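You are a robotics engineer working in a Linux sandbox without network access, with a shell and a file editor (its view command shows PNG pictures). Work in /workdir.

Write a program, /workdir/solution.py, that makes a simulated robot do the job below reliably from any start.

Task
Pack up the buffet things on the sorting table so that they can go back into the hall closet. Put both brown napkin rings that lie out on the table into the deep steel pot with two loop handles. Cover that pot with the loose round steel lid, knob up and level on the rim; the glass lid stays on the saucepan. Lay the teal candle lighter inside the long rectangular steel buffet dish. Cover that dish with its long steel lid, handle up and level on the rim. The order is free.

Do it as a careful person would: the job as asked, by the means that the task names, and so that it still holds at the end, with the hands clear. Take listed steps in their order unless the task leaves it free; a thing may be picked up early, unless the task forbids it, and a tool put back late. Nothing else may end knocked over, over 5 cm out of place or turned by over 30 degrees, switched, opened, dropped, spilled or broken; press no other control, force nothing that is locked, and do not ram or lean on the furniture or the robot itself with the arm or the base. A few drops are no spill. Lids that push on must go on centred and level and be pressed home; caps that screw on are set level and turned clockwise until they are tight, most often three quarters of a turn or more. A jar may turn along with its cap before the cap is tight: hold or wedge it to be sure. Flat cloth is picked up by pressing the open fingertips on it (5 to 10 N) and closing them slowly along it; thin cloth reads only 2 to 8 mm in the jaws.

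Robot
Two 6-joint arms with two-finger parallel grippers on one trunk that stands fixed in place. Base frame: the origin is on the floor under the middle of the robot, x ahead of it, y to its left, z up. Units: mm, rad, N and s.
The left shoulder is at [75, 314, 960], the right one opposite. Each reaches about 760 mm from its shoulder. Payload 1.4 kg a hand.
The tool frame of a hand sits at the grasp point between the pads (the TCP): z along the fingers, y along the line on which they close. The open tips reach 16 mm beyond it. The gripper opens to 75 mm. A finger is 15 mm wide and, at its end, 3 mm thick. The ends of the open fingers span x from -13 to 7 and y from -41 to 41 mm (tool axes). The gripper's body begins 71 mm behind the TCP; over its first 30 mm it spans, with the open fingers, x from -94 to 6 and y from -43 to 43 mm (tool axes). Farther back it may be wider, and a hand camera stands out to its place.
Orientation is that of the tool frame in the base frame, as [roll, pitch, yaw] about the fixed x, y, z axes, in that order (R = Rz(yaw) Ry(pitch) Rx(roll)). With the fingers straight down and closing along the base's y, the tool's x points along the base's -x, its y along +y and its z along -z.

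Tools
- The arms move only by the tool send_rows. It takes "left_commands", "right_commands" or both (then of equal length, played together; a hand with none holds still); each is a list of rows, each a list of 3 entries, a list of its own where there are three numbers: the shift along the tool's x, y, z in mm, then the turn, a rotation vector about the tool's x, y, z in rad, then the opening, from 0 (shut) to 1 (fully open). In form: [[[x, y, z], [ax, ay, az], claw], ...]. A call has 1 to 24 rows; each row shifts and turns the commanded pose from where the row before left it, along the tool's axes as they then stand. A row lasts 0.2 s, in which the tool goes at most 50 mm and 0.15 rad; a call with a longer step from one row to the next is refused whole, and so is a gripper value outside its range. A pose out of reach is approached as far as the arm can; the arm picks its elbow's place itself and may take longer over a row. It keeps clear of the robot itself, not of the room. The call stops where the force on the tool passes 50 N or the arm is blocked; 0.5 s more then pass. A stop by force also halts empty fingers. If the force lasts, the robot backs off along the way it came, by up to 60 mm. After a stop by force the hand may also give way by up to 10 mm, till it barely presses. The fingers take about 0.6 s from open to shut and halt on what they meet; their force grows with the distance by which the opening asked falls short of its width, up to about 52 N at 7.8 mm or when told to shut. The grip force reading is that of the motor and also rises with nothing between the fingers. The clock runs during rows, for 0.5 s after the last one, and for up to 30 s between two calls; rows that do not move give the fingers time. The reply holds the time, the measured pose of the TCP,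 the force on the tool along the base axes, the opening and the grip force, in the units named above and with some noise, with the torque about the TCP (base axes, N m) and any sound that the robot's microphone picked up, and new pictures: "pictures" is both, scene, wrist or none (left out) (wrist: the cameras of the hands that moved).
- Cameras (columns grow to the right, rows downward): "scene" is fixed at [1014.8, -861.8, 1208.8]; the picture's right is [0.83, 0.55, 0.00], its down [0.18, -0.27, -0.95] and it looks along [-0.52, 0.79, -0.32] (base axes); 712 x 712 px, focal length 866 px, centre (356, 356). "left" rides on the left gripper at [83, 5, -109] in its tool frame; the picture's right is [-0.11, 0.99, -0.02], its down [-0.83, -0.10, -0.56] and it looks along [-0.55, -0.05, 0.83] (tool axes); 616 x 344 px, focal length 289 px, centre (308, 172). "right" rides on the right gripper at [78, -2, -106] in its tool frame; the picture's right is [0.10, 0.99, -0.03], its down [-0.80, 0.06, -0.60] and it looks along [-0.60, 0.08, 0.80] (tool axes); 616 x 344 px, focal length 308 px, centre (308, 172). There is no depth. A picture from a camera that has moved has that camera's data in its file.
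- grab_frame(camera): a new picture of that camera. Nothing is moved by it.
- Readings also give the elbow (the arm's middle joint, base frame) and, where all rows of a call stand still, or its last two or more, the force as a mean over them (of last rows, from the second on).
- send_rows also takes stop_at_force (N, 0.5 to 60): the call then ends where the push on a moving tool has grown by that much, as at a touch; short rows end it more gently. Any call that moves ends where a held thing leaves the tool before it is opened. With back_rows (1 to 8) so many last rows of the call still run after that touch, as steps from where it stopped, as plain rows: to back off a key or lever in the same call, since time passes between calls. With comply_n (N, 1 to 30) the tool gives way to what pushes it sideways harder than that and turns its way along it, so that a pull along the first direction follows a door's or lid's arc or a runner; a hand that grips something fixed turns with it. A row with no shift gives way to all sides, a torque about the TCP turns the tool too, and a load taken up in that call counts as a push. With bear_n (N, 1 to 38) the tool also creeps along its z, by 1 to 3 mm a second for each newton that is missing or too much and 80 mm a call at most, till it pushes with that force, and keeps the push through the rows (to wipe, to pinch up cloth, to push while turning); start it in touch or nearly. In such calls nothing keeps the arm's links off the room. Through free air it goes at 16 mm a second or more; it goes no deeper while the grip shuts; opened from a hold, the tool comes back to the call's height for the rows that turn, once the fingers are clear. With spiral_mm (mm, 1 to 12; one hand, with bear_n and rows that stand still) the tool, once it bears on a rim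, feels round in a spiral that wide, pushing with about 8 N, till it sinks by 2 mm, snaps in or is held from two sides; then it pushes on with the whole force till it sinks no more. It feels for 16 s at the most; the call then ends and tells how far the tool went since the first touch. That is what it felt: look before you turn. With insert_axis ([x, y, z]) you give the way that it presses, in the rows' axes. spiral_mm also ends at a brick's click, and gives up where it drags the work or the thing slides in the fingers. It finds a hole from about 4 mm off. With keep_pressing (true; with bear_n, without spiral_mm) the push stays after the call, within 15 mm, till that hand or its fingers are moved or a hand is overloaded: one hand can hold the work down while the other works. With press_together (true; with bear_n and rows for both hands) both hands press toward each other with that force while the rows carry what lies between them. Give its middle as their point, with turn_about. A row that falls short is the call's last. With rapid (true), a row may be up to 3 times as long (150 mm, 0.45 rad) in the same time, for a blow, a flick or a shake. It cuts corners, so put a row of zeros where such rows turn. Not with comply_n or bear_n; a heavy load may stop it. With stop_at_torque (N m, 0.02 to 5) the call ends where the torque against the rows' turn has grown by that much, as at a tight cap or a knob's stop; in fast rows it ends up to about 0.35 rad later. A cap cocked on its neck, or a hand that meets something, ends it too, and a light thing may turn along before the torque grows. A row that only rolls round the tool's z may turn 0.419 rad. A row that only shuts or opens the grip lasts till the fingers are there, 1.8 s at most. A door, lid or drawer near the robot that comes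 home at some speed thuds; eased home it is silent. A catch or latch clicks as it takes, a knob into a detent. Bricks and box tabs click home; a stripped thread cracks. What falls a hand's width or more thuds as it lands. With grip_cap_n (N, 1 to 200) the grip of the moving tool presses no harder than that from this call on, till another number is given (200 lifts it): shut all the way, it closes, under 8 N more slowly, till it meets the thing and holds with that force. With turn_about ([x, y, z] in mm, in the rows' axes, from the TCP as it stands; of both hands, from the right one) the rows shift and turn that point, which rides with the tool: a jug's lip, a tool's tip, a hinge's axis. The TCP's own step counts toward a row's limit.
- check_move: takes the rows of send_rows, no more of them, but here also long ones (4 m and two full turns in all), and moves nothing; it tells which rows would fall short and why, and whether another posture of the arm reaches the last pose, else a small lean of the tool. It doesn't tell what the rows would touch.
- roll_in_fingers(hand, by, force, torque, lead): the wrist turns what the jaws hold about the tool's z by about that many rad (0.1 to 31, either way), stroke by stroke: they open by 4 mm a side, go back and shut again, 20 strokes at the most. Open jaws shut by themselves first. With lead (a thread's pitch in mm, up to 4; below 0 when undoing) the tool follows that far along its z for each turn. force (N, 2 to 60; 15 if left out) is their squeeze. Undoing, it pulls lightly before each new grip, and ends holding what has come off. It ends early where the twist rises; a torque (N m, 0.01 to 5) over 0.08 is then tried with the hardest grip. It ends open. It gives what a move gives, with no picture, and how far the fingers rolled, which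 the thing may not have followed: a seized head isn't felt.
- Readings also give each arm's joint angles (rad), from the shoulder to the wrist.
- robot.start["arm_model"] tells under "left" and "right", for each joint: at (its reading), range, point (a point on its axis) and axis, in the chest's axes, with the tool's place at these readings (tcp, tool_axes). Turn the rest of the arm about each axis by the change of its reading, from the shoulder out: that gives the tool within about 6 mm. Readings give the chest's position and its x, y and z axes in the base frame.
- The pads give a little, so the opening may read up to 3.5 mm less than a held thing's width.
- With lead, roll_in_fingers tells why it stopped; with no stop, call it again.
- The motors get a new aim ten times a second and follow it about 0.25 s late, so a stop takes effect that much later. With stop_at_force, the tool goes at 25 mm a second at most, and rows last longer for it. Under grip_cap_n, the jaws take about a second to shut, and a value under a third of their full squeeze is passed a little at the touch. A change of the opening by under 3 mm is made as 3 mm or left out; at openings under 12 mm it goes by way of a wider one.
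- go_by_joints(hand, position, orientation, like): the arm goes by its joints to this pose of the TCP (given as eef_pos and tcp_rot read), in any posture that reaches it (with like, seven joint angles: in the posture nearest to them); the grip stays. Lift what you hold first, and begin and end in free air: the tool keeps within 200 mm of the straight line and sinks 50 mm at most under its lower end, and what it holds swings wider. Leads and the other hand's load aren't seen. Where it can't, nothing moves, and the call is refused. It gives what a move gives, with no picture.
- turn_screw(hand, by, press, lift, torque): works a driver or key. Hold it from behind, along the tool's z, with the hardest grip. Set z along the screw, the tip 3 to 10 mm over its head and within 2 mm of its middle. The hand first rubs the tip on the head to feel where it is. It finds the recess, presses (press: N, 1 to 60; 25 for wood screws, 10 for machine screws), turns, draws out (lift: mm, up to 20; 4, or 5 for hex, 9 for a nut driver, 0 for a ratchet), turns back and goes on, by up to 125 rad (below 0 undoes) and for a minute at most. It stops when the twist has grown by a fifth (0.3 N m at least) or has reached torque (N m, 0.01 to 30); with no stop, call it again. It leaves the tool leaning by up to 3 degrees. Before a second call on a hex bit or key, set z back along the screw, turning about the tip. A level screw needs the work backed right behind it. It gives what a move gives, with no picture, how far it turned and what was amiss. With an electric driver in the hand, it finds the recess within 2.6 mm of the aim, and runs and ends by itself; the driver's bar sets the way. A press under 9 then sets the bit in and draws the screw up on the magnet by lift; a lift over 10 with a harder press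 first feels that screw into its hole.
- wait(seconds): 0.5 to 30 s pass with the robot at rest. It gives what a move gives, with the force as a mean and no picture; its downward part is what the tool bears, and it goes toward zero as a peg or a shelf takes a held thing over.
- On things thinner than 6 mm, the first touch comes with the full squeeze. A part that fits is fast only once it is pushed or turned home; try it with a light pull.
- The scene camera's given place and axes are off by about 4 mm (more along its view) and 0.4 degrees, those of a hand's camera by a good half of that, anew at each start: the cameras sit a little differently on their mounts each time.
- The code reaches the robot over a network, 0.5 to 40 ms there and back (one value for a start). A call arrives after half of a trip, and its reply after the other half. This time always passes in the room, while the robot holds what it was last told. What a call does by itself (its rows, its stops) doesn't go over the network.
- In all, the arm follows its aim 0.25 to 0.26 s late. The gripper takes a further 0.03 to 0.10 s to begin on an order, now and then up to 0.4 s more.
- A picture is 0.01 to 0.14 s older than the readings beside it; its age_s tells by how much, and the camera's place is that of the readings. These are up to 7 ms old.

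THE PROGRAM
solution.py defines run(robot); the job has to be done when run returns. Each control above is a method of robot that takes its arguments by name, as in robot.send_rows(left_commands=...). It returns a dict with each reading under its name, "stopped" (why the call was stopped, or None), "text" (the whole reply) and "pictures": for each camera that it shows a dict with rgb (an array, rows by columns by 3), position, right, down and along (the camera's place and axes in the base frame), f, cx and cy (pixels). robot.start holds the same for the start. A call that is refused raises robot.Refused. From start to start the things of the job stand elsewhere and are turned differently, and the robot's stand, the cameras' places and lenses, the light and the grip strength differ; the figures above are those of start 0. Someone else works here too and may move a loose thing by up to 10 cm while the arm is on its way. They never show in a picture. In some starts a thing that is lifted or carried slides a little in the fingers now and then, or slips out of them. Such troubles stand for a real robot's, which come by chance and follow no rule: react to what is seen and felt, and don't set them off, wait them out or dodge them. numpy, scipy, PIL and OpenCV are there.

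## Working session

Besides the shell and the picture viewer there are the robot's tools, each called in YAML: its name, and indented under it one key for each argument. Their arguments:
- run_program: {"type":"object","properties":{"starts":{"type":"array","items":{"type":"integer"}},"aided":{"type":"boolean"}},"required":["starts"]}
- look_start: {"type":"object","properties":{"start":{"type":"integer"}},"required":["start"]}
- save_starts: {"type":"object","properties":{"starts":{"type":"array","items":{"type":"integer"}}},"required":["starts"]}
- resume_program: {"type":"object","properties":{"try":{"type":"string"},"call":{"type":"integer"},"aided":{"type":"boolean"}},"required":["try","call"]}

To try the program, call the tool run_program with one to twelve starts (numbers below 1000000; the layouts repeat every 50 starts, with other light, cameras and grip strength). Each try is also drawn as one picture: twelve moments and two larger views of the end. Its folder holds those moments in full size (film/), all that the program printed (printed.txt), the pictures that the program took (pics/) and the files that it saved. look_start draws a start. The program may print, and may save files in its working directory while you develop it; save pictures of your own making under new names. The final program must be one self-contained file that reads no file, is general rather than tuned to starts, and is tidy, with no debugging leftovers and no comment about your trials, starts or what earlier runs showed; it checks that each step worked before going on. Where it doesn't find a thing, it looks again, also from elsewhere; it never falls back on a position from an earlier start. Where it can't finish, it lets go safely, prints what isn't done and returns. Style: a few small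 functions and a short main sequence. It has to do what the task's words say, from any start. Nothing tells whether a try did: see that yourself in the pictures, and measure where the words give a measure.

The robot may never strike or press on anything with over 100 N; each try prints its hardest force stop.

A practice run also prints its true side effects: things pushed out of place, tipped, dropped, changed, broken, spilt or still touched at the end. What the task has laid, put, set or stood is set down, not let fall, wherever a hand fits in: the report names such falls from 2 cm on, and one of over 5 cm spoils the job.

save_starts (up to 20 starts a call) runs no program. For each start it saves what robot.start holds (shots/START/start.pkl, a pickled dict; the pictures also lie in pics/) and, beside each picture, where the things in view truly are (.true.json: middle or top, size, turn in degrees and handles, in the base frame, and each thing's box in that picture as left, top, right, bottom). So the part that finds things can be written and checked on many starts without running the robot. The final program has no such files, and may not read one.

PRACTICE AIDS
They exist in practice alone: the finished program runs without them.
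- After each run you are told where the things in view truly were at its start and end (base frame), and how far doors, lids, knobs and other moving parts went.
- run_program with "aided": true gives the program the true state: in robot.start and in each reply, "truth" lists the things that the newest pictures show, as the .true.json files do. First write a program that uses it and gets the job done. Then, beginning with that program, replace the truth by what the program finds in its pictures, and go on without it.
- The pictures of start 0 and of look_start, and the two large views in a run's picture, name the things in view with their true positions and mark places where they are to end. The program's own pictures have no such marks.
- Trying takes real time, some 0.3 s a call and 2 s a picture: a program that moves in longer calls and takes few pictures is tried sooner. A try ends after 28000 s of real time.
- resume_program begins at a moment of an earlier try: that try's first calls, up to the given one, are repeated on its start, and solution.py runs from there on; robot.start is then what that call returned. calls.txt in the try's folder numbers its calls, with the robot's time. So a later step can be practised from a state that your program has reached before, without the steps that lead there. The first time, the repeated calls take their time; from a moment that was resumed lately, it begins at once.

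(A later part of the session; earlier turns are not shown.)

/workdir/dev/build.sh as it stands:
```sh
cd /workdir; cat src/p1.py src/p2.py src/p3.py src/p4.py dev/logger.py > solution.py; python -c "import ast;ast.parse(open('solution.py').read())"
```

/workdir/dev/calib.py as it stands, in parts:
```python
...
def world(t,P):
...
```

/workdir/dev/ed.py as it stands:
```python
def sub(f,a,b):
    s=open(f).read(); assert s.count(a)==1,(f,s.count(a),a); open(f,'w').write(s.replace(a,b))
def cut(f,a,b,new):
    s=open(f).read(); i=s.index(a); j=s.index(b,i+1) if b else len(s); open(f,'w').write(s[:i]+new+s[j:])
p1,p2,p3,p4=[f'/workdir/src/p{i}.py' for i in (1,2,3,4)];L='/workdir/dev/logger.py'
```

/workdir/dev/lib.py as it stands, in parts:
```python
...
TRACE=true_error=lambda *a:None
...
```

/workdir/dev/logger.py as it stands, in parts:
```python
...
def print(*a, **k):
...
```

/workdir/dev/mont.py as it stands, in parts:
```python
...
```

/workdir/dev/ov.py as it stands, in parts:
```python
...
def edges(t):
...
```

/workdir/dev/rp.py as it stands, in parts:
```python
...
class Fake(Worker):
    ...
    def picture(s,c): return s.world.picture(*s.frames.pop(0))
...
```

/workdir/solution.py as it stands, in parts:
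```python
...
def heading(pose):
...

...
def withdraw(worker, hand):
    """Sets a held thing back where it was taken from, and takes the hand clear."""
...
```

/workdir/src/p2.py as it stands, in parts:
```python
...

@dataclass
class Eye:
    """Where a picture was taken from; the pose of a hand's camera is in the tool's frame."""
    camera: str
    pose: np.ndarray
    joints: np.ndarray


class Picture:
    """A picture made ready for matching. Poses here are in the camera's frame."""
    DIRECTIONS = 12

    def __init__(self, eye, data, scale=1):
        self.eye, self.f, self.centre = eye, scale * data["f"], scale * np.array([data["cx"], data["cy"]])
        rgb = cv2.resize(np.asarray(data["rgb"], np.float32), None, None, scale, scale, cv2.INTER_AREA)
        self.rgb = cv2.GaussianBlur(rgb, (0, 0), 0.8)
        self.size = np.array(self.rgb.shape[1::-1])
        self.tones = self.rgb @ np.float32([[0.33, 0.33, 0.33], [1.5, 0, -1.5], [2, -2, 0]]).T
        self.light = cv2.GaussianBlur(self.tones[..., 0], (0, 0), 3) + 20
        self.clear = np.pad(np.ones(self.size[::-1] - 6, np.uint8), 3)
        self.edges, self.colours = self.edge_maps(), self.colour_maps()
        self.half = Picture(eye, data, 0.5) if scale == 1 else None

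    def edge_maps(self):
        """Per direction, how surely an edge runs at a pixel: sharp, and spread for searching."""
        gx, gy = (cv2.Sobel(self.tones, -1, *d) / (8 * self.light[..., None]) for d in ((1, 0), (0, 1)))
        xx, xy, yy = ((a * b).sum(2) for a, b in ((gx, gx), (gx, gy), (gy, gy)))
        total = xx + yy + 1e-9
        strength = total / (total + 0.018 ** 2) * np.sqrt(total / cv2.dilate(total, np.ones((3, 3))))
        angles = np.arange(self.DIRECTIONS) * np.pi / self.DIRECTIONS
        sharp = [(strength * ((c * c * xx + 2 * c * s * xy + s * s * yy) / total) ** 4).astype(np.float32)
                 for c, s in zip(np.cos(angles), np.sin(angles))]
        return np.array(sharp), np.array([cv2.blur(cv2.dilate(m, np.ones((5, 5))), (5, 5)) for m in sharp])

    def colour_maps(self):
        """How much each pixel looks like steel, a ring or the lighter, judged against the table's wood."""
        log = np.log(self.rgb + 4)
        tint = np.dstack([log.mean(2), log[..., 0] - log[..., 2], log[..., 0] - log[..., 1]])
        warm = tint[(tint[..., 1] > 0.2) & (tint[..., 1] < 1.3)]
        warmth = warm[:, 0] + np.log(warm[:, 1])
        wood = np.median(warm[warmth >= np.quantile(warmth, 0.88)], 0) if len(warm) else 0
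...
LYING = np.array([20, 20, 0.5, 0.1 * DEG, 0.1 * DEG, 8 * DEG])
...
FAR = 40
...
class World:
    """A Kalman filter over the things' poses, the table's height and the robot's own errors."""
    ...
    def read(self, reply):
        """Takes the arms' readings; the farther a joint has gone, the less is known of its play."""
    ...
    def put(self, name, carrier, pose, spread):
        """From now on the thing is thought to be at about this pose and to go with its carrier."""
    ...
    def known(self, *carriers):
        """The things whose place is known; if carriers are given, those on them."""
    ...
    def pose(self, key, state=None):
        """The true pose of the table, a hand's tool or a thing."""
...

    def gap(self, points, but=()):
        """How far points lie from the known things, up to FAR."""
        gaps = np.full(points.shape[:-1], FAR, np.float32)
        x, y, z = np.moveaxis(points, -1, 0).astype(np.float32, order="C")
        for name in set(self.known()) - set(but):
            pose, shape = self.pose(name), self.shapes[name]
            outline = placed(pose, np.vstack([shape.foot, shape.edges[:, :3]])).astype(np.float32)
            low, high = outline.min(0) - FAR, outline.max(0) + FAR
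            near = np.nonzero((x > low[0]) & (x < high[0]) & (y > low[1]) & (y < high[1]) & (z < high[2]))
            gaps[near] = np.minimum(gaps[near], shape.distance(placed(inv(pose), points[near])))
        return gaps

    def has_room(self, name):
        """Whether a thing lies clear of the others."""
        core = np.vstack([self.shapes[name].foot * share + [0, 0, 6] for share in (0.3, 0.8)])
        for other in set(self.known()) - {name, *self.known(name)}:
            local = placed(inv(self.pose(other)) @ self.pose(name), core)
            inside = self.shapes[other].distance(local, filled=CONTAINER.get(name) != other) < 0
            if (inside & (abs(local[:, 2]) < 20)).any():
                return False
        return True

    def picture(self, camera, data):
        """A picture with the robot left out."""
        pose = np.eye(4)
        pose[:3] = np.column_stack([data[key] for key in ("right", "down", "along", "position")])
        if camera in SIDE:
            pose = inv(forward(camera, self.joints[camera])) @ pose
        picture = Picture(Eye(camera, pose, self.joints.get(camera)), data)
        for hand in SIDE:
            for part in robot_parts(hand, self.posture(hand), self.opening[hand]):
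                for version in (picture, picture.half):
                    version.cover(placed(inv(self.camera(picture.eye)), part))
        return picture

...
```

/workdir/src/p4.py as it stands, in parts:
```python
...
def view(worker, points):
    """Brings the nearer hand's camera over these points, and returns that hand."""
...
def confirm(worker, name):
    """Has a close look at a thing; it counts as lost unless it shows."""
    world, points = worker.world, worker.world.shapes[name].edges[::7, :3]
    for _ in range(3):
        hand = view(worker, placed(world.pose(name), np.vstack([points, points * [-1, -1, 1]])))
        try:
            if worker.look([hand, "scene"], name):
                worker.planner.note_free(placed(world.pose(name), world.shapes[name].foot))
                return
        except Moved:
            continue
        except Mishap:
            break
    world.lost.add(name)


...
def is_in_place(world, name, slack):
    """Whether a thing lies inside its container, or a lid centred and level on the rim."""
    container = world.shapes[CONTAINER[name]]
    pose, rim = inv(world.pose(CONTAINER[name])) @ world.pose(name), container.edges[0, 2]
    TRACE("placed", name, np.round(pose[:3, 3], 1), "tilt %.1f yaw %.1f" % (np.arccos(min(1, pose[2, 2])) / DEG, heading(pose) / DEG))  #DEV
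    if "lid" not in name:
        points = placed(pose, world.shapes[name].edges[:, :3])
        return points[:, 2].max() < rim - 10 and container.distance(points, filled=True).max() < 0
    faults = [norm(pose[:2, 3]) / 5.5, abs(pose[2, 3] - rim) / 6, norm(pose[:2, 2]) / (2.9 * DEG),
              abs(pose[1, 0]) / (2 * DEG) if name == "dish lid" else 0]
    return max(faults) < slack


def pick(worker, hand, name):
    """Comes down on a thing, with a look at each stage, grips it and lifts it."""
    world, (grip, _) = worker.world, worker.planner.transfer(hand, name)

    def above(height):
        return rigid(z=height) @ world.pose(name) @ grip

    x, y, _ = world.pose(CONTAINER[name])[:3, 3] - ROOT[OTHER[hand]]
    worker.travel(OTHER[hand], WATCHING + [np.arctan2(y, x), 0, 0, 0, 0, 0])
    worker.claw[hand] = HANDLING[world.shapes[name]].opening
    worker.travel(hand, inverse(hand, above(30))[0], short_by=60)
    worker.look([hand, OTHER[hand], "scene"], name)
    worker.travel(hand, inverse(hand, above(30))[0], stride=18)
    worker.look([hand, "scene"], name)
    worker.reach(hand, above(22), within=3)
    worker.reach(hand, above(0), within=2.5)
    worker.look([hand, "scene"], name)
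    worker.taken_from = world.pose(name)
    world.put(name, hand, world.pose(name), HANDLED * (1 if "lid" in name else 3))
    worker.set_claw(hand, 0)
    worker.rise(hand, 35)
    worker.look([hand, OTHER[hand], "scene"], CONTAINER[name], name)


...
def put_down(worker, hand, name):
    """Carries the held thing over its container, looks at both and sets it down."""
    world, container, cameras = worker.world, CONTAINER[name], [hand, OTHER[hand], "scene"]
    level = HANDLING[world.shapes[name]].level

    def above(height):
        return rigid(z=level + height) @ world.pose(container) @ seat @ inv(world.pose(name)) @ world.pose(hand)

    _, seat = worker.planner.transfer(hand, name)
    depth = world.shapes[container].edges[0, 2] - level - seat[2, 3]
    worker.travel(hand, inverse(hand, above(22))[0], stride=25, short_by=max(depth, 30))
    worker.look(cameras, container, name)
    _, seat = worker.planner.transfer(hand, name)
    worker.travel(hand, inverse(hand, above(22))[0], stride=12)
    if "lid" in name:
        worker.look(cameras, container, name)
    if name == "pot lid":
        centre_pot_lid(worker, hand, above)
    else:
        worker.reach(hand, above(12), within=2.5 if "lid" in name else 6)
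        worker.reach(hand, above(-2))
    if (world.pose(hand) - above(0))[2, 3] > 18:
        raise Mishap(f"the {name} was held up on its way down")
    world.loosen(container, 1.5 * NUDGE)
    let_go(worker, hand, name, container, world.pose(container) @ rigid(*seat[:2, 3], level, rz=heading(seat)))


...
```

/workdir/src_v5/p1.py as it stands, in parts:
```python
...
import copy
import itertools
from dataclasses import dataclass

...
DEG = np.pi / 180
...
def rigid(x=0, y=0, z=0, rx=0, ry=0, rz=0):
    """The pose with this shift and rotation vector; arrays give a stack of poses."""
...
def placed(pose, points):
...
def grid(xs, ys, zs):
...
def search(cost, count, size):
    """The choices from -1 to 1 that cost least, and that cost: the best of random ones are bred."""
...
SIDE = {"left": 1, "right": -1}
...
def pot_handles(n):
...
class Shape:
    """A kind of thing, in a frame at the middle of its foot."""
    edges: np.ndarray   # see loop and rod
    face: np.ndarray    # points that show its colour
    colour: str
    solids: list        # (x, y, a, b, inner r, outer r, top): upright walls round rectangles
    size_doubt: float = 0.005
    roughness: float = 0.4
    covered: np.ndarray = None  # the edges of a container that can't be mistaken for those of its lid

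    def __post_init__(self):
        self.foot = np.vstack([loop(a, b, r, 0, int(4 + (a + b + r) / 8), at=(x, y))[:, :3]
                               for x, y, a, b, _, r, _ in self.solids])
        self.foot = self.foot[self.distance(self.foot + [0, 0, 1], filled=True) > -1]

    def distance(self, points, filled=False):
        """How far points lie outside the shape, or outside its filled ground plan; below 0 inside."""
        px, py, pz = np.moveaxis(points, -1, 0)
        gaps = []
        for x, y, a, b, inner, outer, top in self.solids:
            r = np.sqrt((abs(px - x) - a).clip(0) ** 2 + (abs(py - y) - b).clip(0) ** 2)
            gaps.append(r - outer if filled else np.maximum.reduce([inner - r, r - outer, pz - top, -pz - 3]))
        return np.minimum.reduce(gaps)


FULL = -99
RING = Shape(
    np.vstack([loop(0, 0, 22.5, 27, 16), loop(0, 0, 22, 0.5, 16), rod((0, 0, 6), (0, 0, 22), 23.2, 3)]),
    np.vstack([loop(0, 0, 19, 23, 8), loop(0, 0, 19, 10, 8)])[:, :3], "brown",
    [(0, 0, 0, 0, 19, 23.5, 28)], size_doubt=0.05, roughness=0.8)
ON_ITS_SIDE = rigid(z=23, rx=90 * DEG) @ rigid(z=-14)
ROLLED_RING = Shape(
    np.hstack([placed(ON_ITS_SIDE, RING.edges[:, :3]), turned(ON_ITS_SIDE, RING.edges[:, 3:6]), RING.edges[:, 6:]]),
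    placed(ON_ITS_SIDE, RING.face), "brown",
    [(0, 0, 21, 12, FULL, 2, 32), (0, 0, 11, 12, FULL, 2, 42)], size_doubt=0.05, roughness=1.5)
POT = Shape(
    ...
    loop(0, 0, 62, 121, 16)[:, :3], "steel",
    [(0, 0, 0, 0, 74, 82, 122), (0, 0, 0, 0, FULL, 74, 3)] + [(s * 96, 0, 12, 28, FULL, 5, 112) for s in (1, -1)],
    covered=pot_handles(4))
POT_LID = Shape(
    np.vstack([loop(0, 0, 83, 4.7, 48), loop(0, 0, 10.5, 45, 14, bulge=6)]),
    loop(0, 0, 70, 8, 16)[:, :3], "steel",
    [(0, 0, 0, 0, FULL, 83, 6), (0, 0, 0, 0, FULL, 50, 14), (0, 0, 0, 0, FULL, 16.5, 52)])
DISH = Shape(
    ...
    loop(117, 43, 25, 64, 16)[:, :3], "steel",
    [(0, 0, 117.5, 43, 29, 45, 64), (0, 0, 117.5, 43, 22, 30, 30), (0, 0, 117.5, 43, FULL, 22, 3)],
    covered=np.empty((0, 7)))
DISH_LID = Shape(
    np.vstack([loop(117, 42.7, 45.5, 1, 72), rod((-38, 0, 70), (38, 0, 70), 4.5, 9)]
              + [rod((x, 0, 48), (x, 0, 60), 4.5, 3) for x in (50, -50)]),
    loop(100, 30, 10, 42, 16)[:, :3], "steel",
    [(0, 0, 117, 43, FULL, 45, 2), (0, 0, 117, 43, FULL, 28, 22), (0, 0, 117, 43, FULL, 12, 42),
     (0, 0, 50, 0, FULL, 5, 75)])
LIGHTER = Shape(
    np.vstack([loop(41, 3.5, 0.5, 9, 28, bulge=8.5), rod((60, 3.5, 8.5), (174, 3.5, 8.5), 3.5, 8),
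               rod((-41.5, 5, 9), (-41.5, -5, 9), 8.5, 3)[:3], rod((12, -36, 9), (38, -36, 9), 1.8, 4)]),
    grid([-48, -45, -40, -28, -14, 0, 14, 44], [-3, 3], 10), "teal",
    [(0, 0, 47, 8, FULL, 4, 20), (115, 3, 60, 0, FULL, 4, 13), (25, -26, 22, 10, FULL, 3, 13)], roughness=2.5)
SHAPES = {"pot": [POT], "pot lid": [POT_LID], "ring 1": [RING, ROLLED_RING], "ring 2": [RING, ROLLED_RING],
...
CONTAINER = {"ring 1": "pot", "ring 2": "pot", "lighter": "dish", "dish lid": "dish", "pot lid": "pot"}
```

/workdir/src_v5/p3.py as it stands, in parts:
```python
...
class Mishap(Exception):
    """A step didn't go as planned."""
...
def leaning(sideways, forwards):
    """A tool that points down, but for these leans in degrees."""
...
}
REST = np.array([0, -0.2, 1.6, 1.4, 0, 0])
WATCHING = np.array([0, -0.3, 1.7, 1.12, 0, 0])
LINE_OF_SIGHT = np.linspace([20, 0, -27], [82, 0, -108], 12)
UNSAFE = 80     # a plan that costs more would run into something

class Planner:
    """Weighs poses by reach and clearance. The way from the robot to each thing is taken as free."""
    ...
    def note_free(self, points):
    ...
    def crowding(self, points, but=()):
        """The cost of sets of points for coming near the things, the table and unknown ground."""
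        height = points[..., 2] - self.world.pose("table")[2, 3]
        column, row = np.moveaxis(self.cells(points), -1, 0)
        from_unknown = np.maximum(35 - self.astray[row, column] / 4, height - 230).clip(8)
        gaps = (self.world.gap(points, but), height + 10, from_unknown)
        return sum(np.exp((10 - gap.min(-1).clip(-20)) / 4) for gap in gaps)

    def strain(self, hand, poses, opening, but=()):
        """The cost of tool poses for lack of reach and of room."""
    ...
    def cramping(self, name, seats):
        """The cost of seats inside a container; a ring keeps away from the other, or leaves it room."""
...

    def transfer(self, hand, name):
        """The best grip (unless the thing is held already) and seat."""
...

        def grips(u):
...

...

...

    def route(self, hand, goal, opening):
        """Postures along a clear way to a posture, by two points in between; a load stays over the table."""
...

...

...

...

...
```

```bash
cd /workdir/dev && cat > /tmp/e1.py <<'EOF'
import sys; sys.path.insert(0,'/workdir/dev')
from ed import *
sub(p1,"(x, y, a, b, inner r, outer r, top): upright","(x, y, a, b, inner r, outer r, bottom, top): upright")
cut(p1,"                               for x, y, a, b, _, r, _ in self.solids])","FULL = -99",'''                               for x, y, a, b, _, r, bottom, _ in self.solids if bottom == 0])
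        self.foot = self.foot[self.ground_distance(self.foot) > -1]

    def radii(self, points):
        """For each solid, how far points lie from its rectangle, and its extents."""
        px, py, _ = np.moveaxis(points, -1, 0)
        for x, y, a, b, *extents in self.solids:
            yield np.sqrt((abs(px - x) - a).clip(0) ** 2 + (abs(py - y) - b).clip(0) ** 2), *extents

    def distance(self, points, from_above=False):
        """How far points lie outside the shape, below 0 inside. From above, what it overhangs counts as inside."""
        z = points[..., 2]
        return np.minimum.reduce([np.maximum.reduce([inner - r, r - outer, z - top, bottom * (not from_above) - 3 - z])
                                  for r, inner, outer, bottom, top in self.radii(points)])

    def ground_distance(self, points):
        """How far points lie outside the ground that the shape stands on."""
        return np.minimum.reduce([r - outer for r, _, outer, bottom, _ in self.radii(points) if bottom == 0])


''')
sub(p1,"[(0, 0, 0, 0, 19, 23.5, 28)]","[(0, 0, 0, 0, 19, 23.5, 0, 28)]")
sub(p1,"[(0, 0, 21, 12, FULL, 2, 32), (0, 0, 11, 12, FULL, 2, 42)]","[(0, 0, 21, 12, FULL, 2, 0, 32), (0, 0, 11, 12, FULL, 2, 0, 42)]")
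sub(p1,"""    [(0, 0, 0, 0, 74, 82, 122), (0, 0, 0, 0, FULL, 74, 3)] + [(s * 96, 0, 12, 28, FULL, 5, 112) for s in (1, -1)],
    covered=pot_handles(4))""","""    [(0, 0, 0, 0, FULL, 74, 0, 3), (0, 0, 0, 0, 74, 79, 0, 120), (0, 0, 0, 0, 74, 82, 120, 122)]
    + [(s * 96, 0, 12, 28, FULL, 5, 106, 112) for s in (1, -1)], covered=pot_handles(4))""")
sub(p1,"[(0, 0, 0, 0, FULL, 83, 6), (0, 0, 0, 0, FULL, 50, 14), (0, 0, 0, 0, FULL, 16.5, 52)]","[(0, 0, 0, 0, FULL, 83, 0, 6), (0, 0, 0, 0, FULL, 50, 0, 14), (0, 0, 0, 0, FULL, 16.5, 0, 52)]")
sub(p1,"""    [(0, 0, 117.5, 43, 29, 45, 64), (0, 0, 117.5, 43, 22, 30, 30), (0, 0, 117.5, 43, FULL, 22, 3)],
""","""    [(0, 0, 117.5, 43, *wall) for wall in ((FULL, 22, 0, 3), (22, 28, 0, 30), (28, 33, 30, 62), (29, 45, 62, 64))],
""")
sub(p1,"""    [(0, 0, 117, 43, FULL, 45, 2), (0, 0, 117, 43, FULL, 28, 22), (0, 0, 117, 43, FULL, 12, 42),
     (0, 0, 50, 0, FULL, 5, 75)])""","""    [(0, 0, 117, 43, FULL, r, 0, top) for r, top in ((45, 2), (28, 22), (12, 42))] + [(0, 0, 50, 0, FULL, 5, 0, 75)])""")
sub(p1,"""    [(0, 0, 47, 8, FULL, 4, 20), (115, 3, 60, 0, FULL, 4, 13), (25, -26, 22, 10, FULL, 3, 13)], roughness=2.5)""",
"""    [(0, 0, 47, 8, FULL, 4, 0, 20), (115, 3, 60, 0, FULL, 4, 0, 13), (25, -26, 22, 10, FULL, 3, 0, 13)], roughness=2.5)""")

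sub(p2,'''    def gap(self, points, but=()):
        """How far points lie from the known things, up to FAR."""''','''    def gap(self, points, but=(), from_above=False):
        """How far points lie from the known things, up to FAR."""''')
sub(p2,"shape.distance(placed(inv(pose), points[near])))","shape.distance(placed(inv(pose), points[near]), from_above))")
cut(p2,'''        """Whether a thing lies clear of the others."""''',"    def picture(self, camera, data)",'''        """Whether a thing lies clear of the others, or wholly inside its container."""
        core = np.vstack([self.shapes[name].foot * share + [0, 0, 6] for share in (0.3, 0.8)])
        for other in set(self.known()) - {name, *self.known(name)}:
            local = placed(inv(self.pose(other)) @ self.pose(name), core)
            inside = self.shapes[other].ground_distance(local[abs(local[:, 2]) < 20]) < -3
            if inside.any() and not (inside.all() and other == CONTAINER.get(name)):
                return False
        return True

''')
sub(p3,"self.world.gap(points, but), height","self.world.gap(points, but, from_above=True), height")
sub(p4,"placed(world.pose(name), world.shapes[name].foot))","placed(world.pose(name), world.shapes[name].edges[:, :3]))")
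sub(p4,"container.distance(points, filled=True).max() < 0","container.ground_distance(points.mean(0)) < -5")

cut(p3,"@dataclass\nclass Handling","REST = np.array",'''@dataclass
class Grip:
    """A way to take hold of a thing."""
    width: float        # between the pads
    opening: float      # of the fingers as they come down
    tools: callable     # turns choices from -1 to 1 into poses of the tool on the thing


@dataclass
class Handling:
    """How a thing is put away."""
    weight: float       # in N, roughly
    level: float        # the height in its container at which it comes to rest
    seats: callable     # turns choices from -1 to 1 into poses of the thing on that level
    grips: list         # the best first


def either_way(choice):
    return rigid(rz=np.pi * (choice > 0))


HANDLING = {
    RING: Handling(
        0, 3, lambda u: (rigid(48 * u[1], 48 * u[2], 9 * np.hypot(u[3], u[4]) + 6 * u[5].clip(0), rz=np.pi * u[0])
                         @ rigid(rx=0.38 * u[3], ry=0.38 * u[4])),
        [Grip(6, 38, lambda u: (rigid(rz=np.pi * u[0]) @ rigid(6 * u[2], 21 * np.sign(u[1]), 18)
                                @ leaning(6 * u[3], 20 + 22 * u[4] + 6 * u[5].clip(0)) @ rigid(2, 0, -8)))]),
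    ROLLED_RING: Handling(
        0, 3, lambda u: (rigid(48 * u[1], 48 * u[2], 23 + 5 * abs(u[3]) + 6 * u[5].clip(0), rz=np.pi * u[0])
                         @ rigid(rx=0.38 * u[3], ry=0.8 * u[4]) @ rigid(z=-23)),
        [Grip(28, 54, lambda u: rigid(z=23) @ either_way(u[0]) @ leaning(20 * u[3], 15 + 27 * u[4]) @ rigid(2, 0, -12)),
         Grip(47, 68, lambda u: (rigid(z=23, rz=90 * DEG) @ either_way(u[0])
                                 @ leaning(20 * u[3], 15 + 27 * u[4]) @ rigid(2, 0, -6)))]),
    LIGHTER: Handling(     # by its body, its wand or the ends of its trigger guard
        0.5, 3, lambda u: rigid(12 * u[2], 35 * u[1]) @ either_way(u[0]) @ rigid(-63, rz=0.2 * u[3]),
        [Grip(22, 42, lambda u: (rigid(-24 + 6 * u[2], 0, 10) @ either_way(u[0])
                                 @ leaning(20 * u[3], 15 + 27 * u[4]) @ rigid(z=-9))),
         Grip(7, 28, lambda u: (rigid(72 + 6 * u[2] + 60 * u[5].clip(0), 3, 10) @ either_way(u[0])
                                @ leaning(32 * u[3], 15 + 27 * u[4]) @ rigid(z=-9))),
         Grip(46, 64, lambda u: rigid(27, -25, 10, rz=-90 * DEG) @ leaning(4 * u[3], 22 * u[4]) @ rigid(z=-9))]),
    DISH_LID: Handling(
        3.8, 65, lambda u: either_way(u[0]),
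        [Grip(10, 42, lambda u: (rigid(4 * u[2], 0, 70) @ either_way(u[0])
                                 @ leaning(20 * u[3], 15 + 27 * u[4] + 10 * u[5].clip(0)) @ rigid(6, 0, -2)))]),
    POT_LID: Handling(
        2, 122, lambda u: rigid(rz=np.pi * u[0]),
        [Grip(33, 65, lambda u: (rigid(z=45, rz=np.pi * u[0])
                                 @ leaning(4 * u[3], 20 + 22 * u[4] + 12 * u[5].clip(0)) @ rigid(5, 0, -3)))]),
}
''')
cut(p3,"    def transfer(self, hand, name):","    def route(",'''    def seating(self, hand, name, tools, width, u):
        """The cost of seats for a thing that the tool holds in these poses."""
        handling = HANDLING[self.world.shapes[name]]
        seats = self.world.pose(CONTAINER[name]) @ rigid(z=handling.level) @ handling.seats(u)
        cost = 0.3 * (u[3:6] ** 2).sum(0) + (0 if "lid" in name else self.cramping(name, seats))
        return cost + sum(weight * self.strain(hand, rigid(z=height) @ seats @ tools, width + 8, [name])
                          for height, weight in DESCENT)

    def gripping(self, hand, name, grip, u):
        """The cost of grips with their seats; nothing else may be between the jaws, or should block the view."""
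        tools, jaws = grip.tools(u[6:]), grid([-5, 7], np.linspace(-0.5, 0.5, 7) * grip.opening, 16)
        cost = self.seating(hand, name, tools, grip.width, u) + 0.3 * (u[8:11] ** 2).sum(0) + 8 * u[11].clip(0)
        for height, weight in DESCENT:
            poses = rigid(z=height) @ self.world.pose(name) @ tools
            cost += weight * (self.strain(hand, poses, grip.opening, [name] * (name == "lighter"))
                              + 1000 * (self.world.gap(placed(poses, jaws), [name], from_above=True).min(1) < 2)
                              + self.crowding(placed(poses, LINE_OF_SIGHT), [name]).clip(0, 15))
        return cost

    def grip(self, hand, name):
        """The best pose of the tool on a thing, and the opening to come down with."""
        plans = []
        for rank, grip in enumerate(HANDLING[self.world.shapes[name]].grips):
            u, least = search(functools.partial(self.gripping, hand, name, grip), 12, 1200)
            plans.append((least + 3 * rank ** 2, grip.tools(u[6:]), grip.opening))
        TRACE("transfer", name, *[round(plan[0], 1) for plan in plans])  #DEV
        least, tool, opening = min(plans, key=lambda plan: plan[0])
        if least > UNSAFE:
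            raise Mishap(f"there is no safe way to take the {name}")
        return tool, opening

    def seat(self, hand, name):
        """The best seat for a thing that is held."""
        tool = inv(self.world.pose(name)) @ self.world.pose(hand)
        u, least = search(functools.partial(self.seating, hand, name, tool, self.world.opening[hand]), 6, 360)
        TRACE("seat", name, round(least, 1))  #DEV
        if least > UNSAFE:
            raise Mishap(f"there is no safe way to set the {name} down")
        return HANDLING[self.world.shapes[name]].seats(u)

''')
sub(p3,"UNSAFE = 80 ","DESCENT = (0, 1), (30, 0.5)     # heights over a goal at which the hand needs room, and how much they count\nUNSAFE = 80 ")
sub(p1,"import itertools\n","import functools\nimport itertools\n")
sub(p4,"world, (grip, _) = worker.world, worker.planner.transfer(hand, name)","world, (grip, opening) = worker.world, worker.planner.grip(hand, name)")
sub(p4,"worker.claw[hand] = HANDLING[world.shapes[name]].opening","worker.claw[hand] = opening")
s=open(p4).read().replace("_, seat = worker.planner.transfer(hand, name)","seat = worker.planner.seat(hand, name)");open(p4,'w').write(s)
EOF
python /tmp/e1.py && sh build.sh && cat env.py; export OMP_NUM_THREADS=1 OPENBLAS_NUM_THREADS=1; (timeout 560 python rp.py '017_start2[0-3]' > /tmp/new_a.txt 2>&1 &) ; timeout 560 python rp.py '017_start2[4-7]' > /tmp/new_b.txt 2>&1; sleep 10; cat /tmp/new_a.txt /tmp/new_b.txt
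```

```text
from lib import *
import lib
C=[];lib.TRACE=lambda kind,*a: C.append(a[1]) if kind=='transfer' else None
base={'pot':(540,100,0),'ring 1':(480,300,0),'pot lid':(520,480,0),'dish':(560,-110,0),'lighter':(500,-280,0),'dish lid':(540,-460,0)}
for name,moved,hand in(('ring 1','ring 1','left'),('ring 1','pot','left'),('pot lid','pot','left'),('pot lid','pot lid','left'),('lighter','lighter','right'),('lighter','dish','right'),('dish lid','dish','right'),('dish lid','dish lid','right')):
    o=[]
    for d in(300,340,380,600,630,650,670,690,710,740):
        w=World();w.joints=dict.fromkeys(SIDE,REST);P=Planner(w)
        for n,(x,y,a) in base.items():
            if n==moved: x=60+np.sqrt(d*d-(y-ROOT[hand][1])**2)
            w.put(n,'table',rigid(x,y,798,rz=a),LYING);P.note_free(placed(w.pose(n),w.shapes[n].foot))
        try: P.transfer(hand,name)
        except Mishap: pass
        o.append('%d:%.0f'%(d,C[-1]))
    print(name,'|',moved,*o)
017_start20 cpu 66
017_start21 cpu 126
017_start22 cpu 187
moved pot None
017_start23 cpu 255 {17 pot 0.20/-0.40} 17:the pot has moved(53>2)
('dish lid', False) 8 xy z tilt yaw unseen: mean [2.69 1.29 0.45 0.64 0.  ] max [6.85 2.35 0.79 1.45 0.  ]
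('dish lid', True) 5 xy z tilt yaw unseen: mean [1.   0.91 0.48 0.34 0.  ] max [1.61 1.68 0.67 0.83 0.  ]
('lighter', False) 4 xy z tilt yaw unseen: mean [2.95 0.48 0.43 0.26 0.  ] max [4.48 0.89 0.84 0.49 0.  ]
('lighter', True) 8 xy z tilt yaw unseen: mean [3.33 2.21 1.39 0.77 0.  ] max [5.5  5.45 4.44 1.95 0.  ]
('pot lid', False) 8 xy z tilt yaw unseen: mean [1.06 0.94 0.29 0.   0.  ] max [3.67 1.39 0.46 0.   0.  ]
('pot lid', True) 4 xy z tilt yaw unseen: mean [1.15 0.92 0.47 0.   0.  ] max [2.25 1.78 0.89 0.   0.  ]
('ring', False) 8 xy z tilt yaw unseen: mean [1.83 0.47 0.9  0.   0.  ] max [4.04 0.73 3.84 0.   0.  ]
('ring', True) 16 xy z tilt yaw unseen: mean [4.13 1.77 3.06 0.   0.25] max [8.34 3.79 6.4  0.   1.  ]
017_start24 cpu 64 {25 dish 0.28/0.28}
017_start25 cpu 138 {153 pot 0.23/0.34}
017_start26 cpu 204 {140 lighter 0.46/0.45}
017_start27 cpu 268
('dish lid', False) 8 xy z tilt yaw unseen: mean [1.43 0.65 0.55 0.14 0.  ] max [2.4  1.6  1.18 0.25 0.  ]
('dish lid', True) 4 xy z tilt yaw unseen: mean [2.43 1.05 0.51 0.4  0.  ] max [4.83 1.96 0.86 0.84 0.  ]
('lighter', False) 4 xy z tilt yaw unseen: mean [3.13 0.72 0.65 0.6  0.  ] max [5.4  1.53 0.82 0.97 0.  ]
('lighter', True) 8 xy z tilt yaw unseen: mean [1.52 1.39 0.98 0.77 0.  ] max [2.78 2.54 2.5  1.97 0.  ]
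('pot lid', False) 12 xy z tilt yaw unseen: mean [1.42 1.02 0.74 0.   0.  ] max [3.03 1.84 1.82 0.   0.  ]
('pot lid', True) 7 xy z tilt yaw unseen: mean [1.34 0.79 0.46 0.   0.  ] max [2.38 1.17 0.92 0.   0.  ]
('ring', False) 8 xy z tilt yaw unseen: mean [1.07 1.8  0.52 0.   0.  ] max [2.04 3.03 1.73 0.   0.  ]
('ring', True) 16 xy z tilt yaw unseen: mean [2.14 1.61 1.84 0.   0.19] max [4.21 4.24 7.43 0.   1.  ]
```

```bash
cd /workdir/dev && python - <<'EOF'
from ed import *
sub(p1,"(0, 0, 0, 0, 74, 79, 0, 120)","(0, 0, 0, 0, 74, 80, 0, 120)")
EOF
cat > near.py <<'EOF'
"""grip costs for things that lie close to a container"""
from lib import *
import lib
C=[];lib.TRACE=lambda kind,*a: C.append(a[1:]) if kind=='transfer' else None
base={'pot':(540,130,0),'pot lid':(520,480,0),'dish':(560,-80,0),'dish lid':(540,-380,0)}
def world():
    w=World();w.joints=dict.fromkeys(SIDE,REST);P=Planner(w)
    for n,(x,y,a) in base.items(): w.put(n,'table',rigid(x,y,800,rz=a),LYING);P.note_free(placed(w.pose(n),w.shapes[n].edges[:,:3]))
    return w,P
if sys.argv[1]=='l':
  for a in (0,20,-20,180,160,200):
    o=[]
    for gap in (1,10,20,30,45):
        w,P=world();R=rigid(rz=a*DEG)@rigid(-63);y=-80-43-24-gap-placed(R,LIGHTER.foot)[:,1].max()
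        w.put('lighter','table',rigid(560,y,800)@R,LYING)
        try: P.grip('right','lighter')
        except Mishap: pass
        o.append('%d:%s%s'%(gap,'/'.join('%.0f'%c for c in C[-1]),'' if w.has_room('lighter') else '!'))
    print(a,*o)
else:
  for shape,a in ((RING,0),(ROLLED_RING,0),(ROLLED_RING,45),(ROLLED_RING,90)):
    o=[]
    for tag,x,y in (('potside',540,130+101),('potside+15',540,130+116),('handle',540-101,130),('far',540+70,130+80),('dish',560,-80-43-49),('dish+15',560,-80-43-64)):
        w,P=world();w.shapes['ring 1']=shape;w.put('ring 1','table',rigid(x,y,800,rz=a*DEG),LYING)
        try: P.grip('left' if y+130>0 else 'right','ring 1')
        except Mishap: pass
        o.append('%s:%s%s'%(tag,'/'.join('%.0f'%c for c in C[-1]),'' if w.has_room('ring 1') else '!'))
    print(shape is RING,a,*o)
print(time.process_time())
EOF
export OMP_NUM_THREADS=1 OPENBLAS_NUM_THREADS=1; python near.py l > /tmp/a.txt & python near.py r; wait; cat /tmp/a.txt
```

```text
True 0 potside:16 potside+15:9 handle:1568 far:14 dish:46 dish+15:27
False 0 potside:1533/27 potside+15:13/19 handle:1568/1552 far:65/65 dish:1525/106 dish+15:1634/34
False 45 potside:65/1555 potside+15:11/31 handle:1569/1562 far:34/1551 dish:1589/1562 dish+15:1563/1639
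False 90 potside:8/1540 potside+15:7/61 handle:1547/1540 far:39/102 dish:1547/1525 dish+15:15/1558
42.274929808
0 1:1534/1547/30 10:1542/1559/23 20:1590/1613/21 30:107/44/20 45:22/21/19
20 1:13/44/19 10:11/28/19 20:9/19/20 30:9/16/20 45:12/14/25
-20 1:1559/24/28 10:1606/21/26 20:145/18/23 30:34/14/22 45:14/14/22
180 1:1619/28/1667 10:45/20/1641 20:31/17/115 30:24/14/89 45:14/12/59
160 1:31/41/1660 10:31/24/653 20:27/19/109 30:16/16/89 45:15/13/39
200 1:1580/16/1632 10:1630/16/1650 20:38/13/148 30:24/12/104 45:14/12/66
68.406643839
```

```bash
cd /workdir/dev && cat > close.py <<'EOF'

# ---- practice only: the lighter and a ring are first set down close beside their containers
_grip, _put_down, TARGET, DONE = Planner.grip, put_down, {}, set()
def grip(self, hand, name):
    if name in DONE or name not in ('lighter', 'ring 1'): return _grip(self, hand, name)
    w = self.world; c = w.pose(CONTAINER[name]); r = np.random.default_rng(int(c[0, 3] * 10)); own = inv(c) @ w.pose(name)
    if name == 'lighter':
        side = np.sign(own[1, 3]); R = rigid(rz=np.pi * (own[0, 0] < 0) + r.uniform(-.15, .15)) @ rigid(-63); gap = r.uniform(8, 28)
        TARGET[name] = c @ rigid(0, side * (67 + gap + (-side * placed(R, LIGHTER.foot)[:, 1]).max())) @ R
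    else:
        gap = r.uniform(3, 10); at = (c @ rigid(0, np.sign(own[1, 3]) * (100 + gap)))[:3, 3]
        TARGET[name] = rigid(*at, rz=heading(w.pose(name)))
    saved = w.things[name]; w.things[name] = 'table', inv(w.pose('table')) @ TARGET[name] @ inv(rigid(*w.state[w.slot[name]]))
    try: return _grip(self, hand, name)
    except Mishap: DONE.add(name); raise
    finally: w.things[name] = saved
Planner.grip = grip
def put_down(worker, hand, name):
    if name in DONE or name not in TARGET: return _put_down(worker, hand, name)
    DONE.add(name); worker.taken_from = TARGET[name]; withdraw(worker, hand); worker.world.lost.add(name)
    raise Mishap('set down beside')
EOF
sh build.sh; cat close.py >> ../solution.py
```

```text
(no output)
```

run_program:
  starts: [34,85,61,72]
  aided: true

```text
start 34: the program ran to its end; ended at 631 s after 363 calls; force stops 0; side effects: none; picture: runs/020_start34/film.png
truly, at the start (base frame, mm): 
truly, at the end (base frame, mm): pot lid middle [518.0, 202.0, 953.0], turned 55.0 degrees; cooking pot middle [518.0, 202.0, 866.0], turned 20.0 degrees; buffet dish lid middle [543.0, 16.0, 909.0], turned 7.0 degrees; buffet dish middle [545.0, 16.0, 838.0], turned 7.0 degrees; cream cleanser flip lid middle [520.0, -492.0, 1016.0], turned to -0.0 degrees (shut 0.0, open 150.0); cream cleanser middle [520.0, -492.0, 908.0], turned 139.0 degrees
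truly, parts that move: battery tester button slides from 0 (shut) to 8 (open) mm: -0 at the start, -0 to -0 on the way, -0 at the end; lighter safety catch slides from 0 (shut) to 8 (open) mm: 0 at the start, 0 to 0 on the way, 0 at the end; lighter trigger slides from 0 (shut) to 8 (open) mm: -0 at the start, -0 to -0 on the way, -0 at the end; cream cleanser flip lid turns from 0 (shut) to 150 (open) degrees: -0 at the start, -0 to -0 on the way, -0 at the end; body lotion pump bottle pump slides from 0 (shut) to 13 (open) mm: -0 at the start, -0 to -0 on the way, -0 at the end; flashlight switch slides from 0 (shut) to 12 (open) mm: 0 at the start, 0 to 0 on the way, 0 at the end; meter pointer turns from 0 (shut) to 70 (open) degrees: 0 at the start, 0 to 0 on the way, 0 at the end; kitchen scale tare button slides from 0 (shut) to 2 (open) mm: -0 at the start, -0 to -0 on the way, -0 at the end
[75] ring 1: set down beside
[146] moved ring 2  true-est [-4.1 15.3 -2. ] yaw -71.5 tilt 0/0.0
[224] lighter: set down beside
[363] All packed.
[363] cpu 150 mem 490

start 85: the program ran to its end; ended at 668 s after 379 calls; force stops 0; side effects: none; picture: runs/020_start85/film.png
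truly, at the start (base frame, mm): napkin ring middle [545.0, 233.0, 816.0], turned -29.0 degrees; napkin ring middle [624.0, 184.0, 816.0], turned 9.0 degrees; pot lid middle [538.0, 403.0, 828.0], turned -4.0 degrees; cooking pot middle [502.0, 101.0, 863.0], turned -11.0 degrees; candle lighter middle [487.0, -270.0, 812.0], turned -2.0 degrees; buffet dish top [525.0, -106.0, 805.0], turned -2.0 degrees; buffet dish lid middle [540.0, -422.0, 840.0], turned -172.0 degrees; buffet dish middle [525.0, -106.0, 834.0], turned -2.0 degrees; lighter trigger middle [449.0, -277.0, 812.0], slid to -0.0 (shut 0.0, open 8.0); lighter safety catch middle [454.0, -256.0, 824.0], slid to 0.0 (shut 0.0, open 8.0); battery middle [716.0, 269.0, 813.0], turned -92.0 degrees; battery middle [715.0, 239.0, 813.0], turned -92.0 degrees; small tray middle [715.0, 224.0, 808.0], turned -92.0 degrees; battery middle [714.0, 210.0, 813.0], turned -92.0 degrees; battery middle [714.0, 178.0, 813.0], turned -92.0 degrees; forty-five watt bulb middle [774.0, -185.0, 828.0], turned 175.0 degrees
truly, at the end (base frame, mm): pot lid middle [494.0, 124.0, 950.0], turned -7.0 degrees; cooking pot middle [495.0, 125.0, 863.0], turned -12.0 degrees; buffet dish lid middle [525.0, -107.0, 905.0], turned 178.0 degrees; buffet dish middle [525.0, -106.0, 834.0], turned -2.0 degrees
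truly, parts that move: lighter trigger slides from 0 (shut) to 8 (open) mm: -0 at the start, -0 to -0 on the way, -0 at the end; lighter safety catch slides from 0 (shut) to 8 (open) mm: 0 at the start, 0 to 0 on the way, 0 at the end; battery tester button slides from 0 (shut) to 8 (open) mm: -0 at the start, -0 to -0 on the way, -0 at the end; flashlight switch slides from 0 (shut) to 12 (open) mm: 0 at the start, 0 to 0 on the way, 0 at the end; spray bottle trigger turns from 0 (shut) to 20 (open) degrees: -0 at the start, -0 to -0 on the way, -0 at the end; table lamp switch slides from 0 (shut) to 14 (open) mm: 0 at the start, 0 to 0 on the way, 0 at the end; meter pointer turns from 0 (shut) to 70 (open) degrees: 0 at the start, 0 to 0 on the way, 0 at the end
[72] ring 1: the ring 1 is not between the fingers
[125] ring 1: set down beside
[241] lighter: set down beside
[379] All packed.
[379] cpu 149 mem 519

start 61: the program ran to its end; ended at 670 s after 384 calls; force stops 0; side effects: none; picture: runs/020_start61/film.png
truly, at the start (base frame, mm): napkin ring middle [463.0, 180.0, 807.0], turned -77.0 degrees; napkin ring middle [541.0, 290.0, 807.0], turned 170.0 degrees; pot lid middle [531.0, 441.0, 819.0], turned -17.0 degrees; cooking pot middle [529.0, 59.0, 854.0], turned 4.0 degrees; candle lighter middle [560.0, -270.0, 803.0], turned -8.0 degrees; buffet dish lid middle [503.0, -411.0, 831.0], turned -2.0 degrees; buffet dish middle [552.0, -128.0, 825.0], turned -3.0 degrees; lighter trigger middle [523.0, -273.0, 802.0], slid to -0.0 (shut 0.0, open 8.0); lighter safety catch middle [529.0, -252.0, 815.0], slid to 0.0 (shut 0.0, open 8.0); box of gauze pads middle [467.0, -619.0, 845.0], turned -166.0 degrees; battery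 middle [753.0, 243.0, 803.0], turned -93.0 degrees; battery middle [752.0, 213.0, 803.0], turned -93.0 degrees; small tray middle [751.0, 196.0, 798.0], turned -93.0 degrees; battery middle [750.0, 183.0, 803.0], turned -93.0 degrees; body lotion pump bottle middle [776.0, -351.0, 881.0], turned 142.0 degrees; battery middle [748.0, 153.0, 803.0], turned -93.0 degrees
truly, at the end (base frame, mm): pot lid middle [529.0, 59.0, 941.0], turned -83.0 degrees; cooking pot middle [529.0, 59.0, 854.0], turned 4.0 degrees; buffet dish lid middle [551.0, -128.0, 896.0], turned -3.0 degrees; buffet dish middle [552.0, -128.0, 825.0], turned -3.0 degrees; box of gauze pads middle [467.0, -619.0, 845.0], turned -166.0 degrees
truly, parts that move: lighter trigger slides from 0 (shut) to 8 (open) mm: -0 at the start, -0 to -0 on the way, -0 at the end; lighter safety catch slides from 0 (shut) to 8 (open) mm: 0 at the start, 0 to 0 on the way, 0 at the end; body lotion pump bottle pump slides from 0 (shut) to 13 (open) mm: -0 at the start, -0 to -0 on the way, -0 at the end; battery tester button slides from 0 (shut) to 8 (open) mm: -0 at the start, -0 to -0 on the way, -0 at the end; flashlight switch slides from 0 (shut) to 12 (open) mm: 0 at the start, 0 to 0 on the way, 0 at the end; meter pointer turns from 0 (shut) to 70 (open) degrees: 0 at the start, 0 to 0 on the way, 0 at the end
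[73] ring 1: set down beside
[185] lighter: the lighter is not where it was
[220] lighter: set down beside
[281] dish lid: the dish lid is not between the fingers
[384] All packed.
[384] cpu 142 mem 512

start 72: the program ran to its end; ended at 587 s after 331 calls; force stops 0; side effects: none; picture: runs/020_start72/film.png
truly, at the start (base frame, mm): 
truly, at the end (base frame, mm): pot lid middle [558.0, 149.0, 957.0], turned 30.0 degrees; cooking pot middle [558.0, 149.0, 871.0], turned -161.0 degrees; buffet dish lid middle [588.0, -64.0, 913.0], turned 3.0 degrees; buffet dish middle [588.0, -61.0, 842.0], turned 3.0 degrees
truly, parts that move: battery tester button slides from 0 (shut) to 8 (open) mm: -0 at the start, -0 to -0 on the way, -0 at the end; lighter safety catch slides from 0 (shut) to 8 (open) mm: 0 at the start, 0 to 0 on the way, 0 at the end; flashlight switch slides from 0 (shut) to 12 (open) mm: 0 at the start, 0 to 0 on the way, 0 at the end; meter pointer turns from 0 (shut) to 70 (open) degrees: 0 at the start, 0 to 0 on the way, 0 at the end; lighter trigger slides from 0 (shut) to 8 (open) mm: -0 at the start, -0 to 0.5 on the way, -0 at the end; table lamp switch slides from 0 (shut) to 14 (open) mm: 0 at the start, 0 to 0 on the way, 0 at the end; twenty-five watt bulb carton lid turns from 0 (shut) to 160 (open) degrees: 0.8 at the start, 0.8 to 0.8 on the way, 0.8 at the end
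[73] ring 1: set down beside
[189] lighter: set down beside
[331] All packed.
[331] cpu 126 mem 509
```

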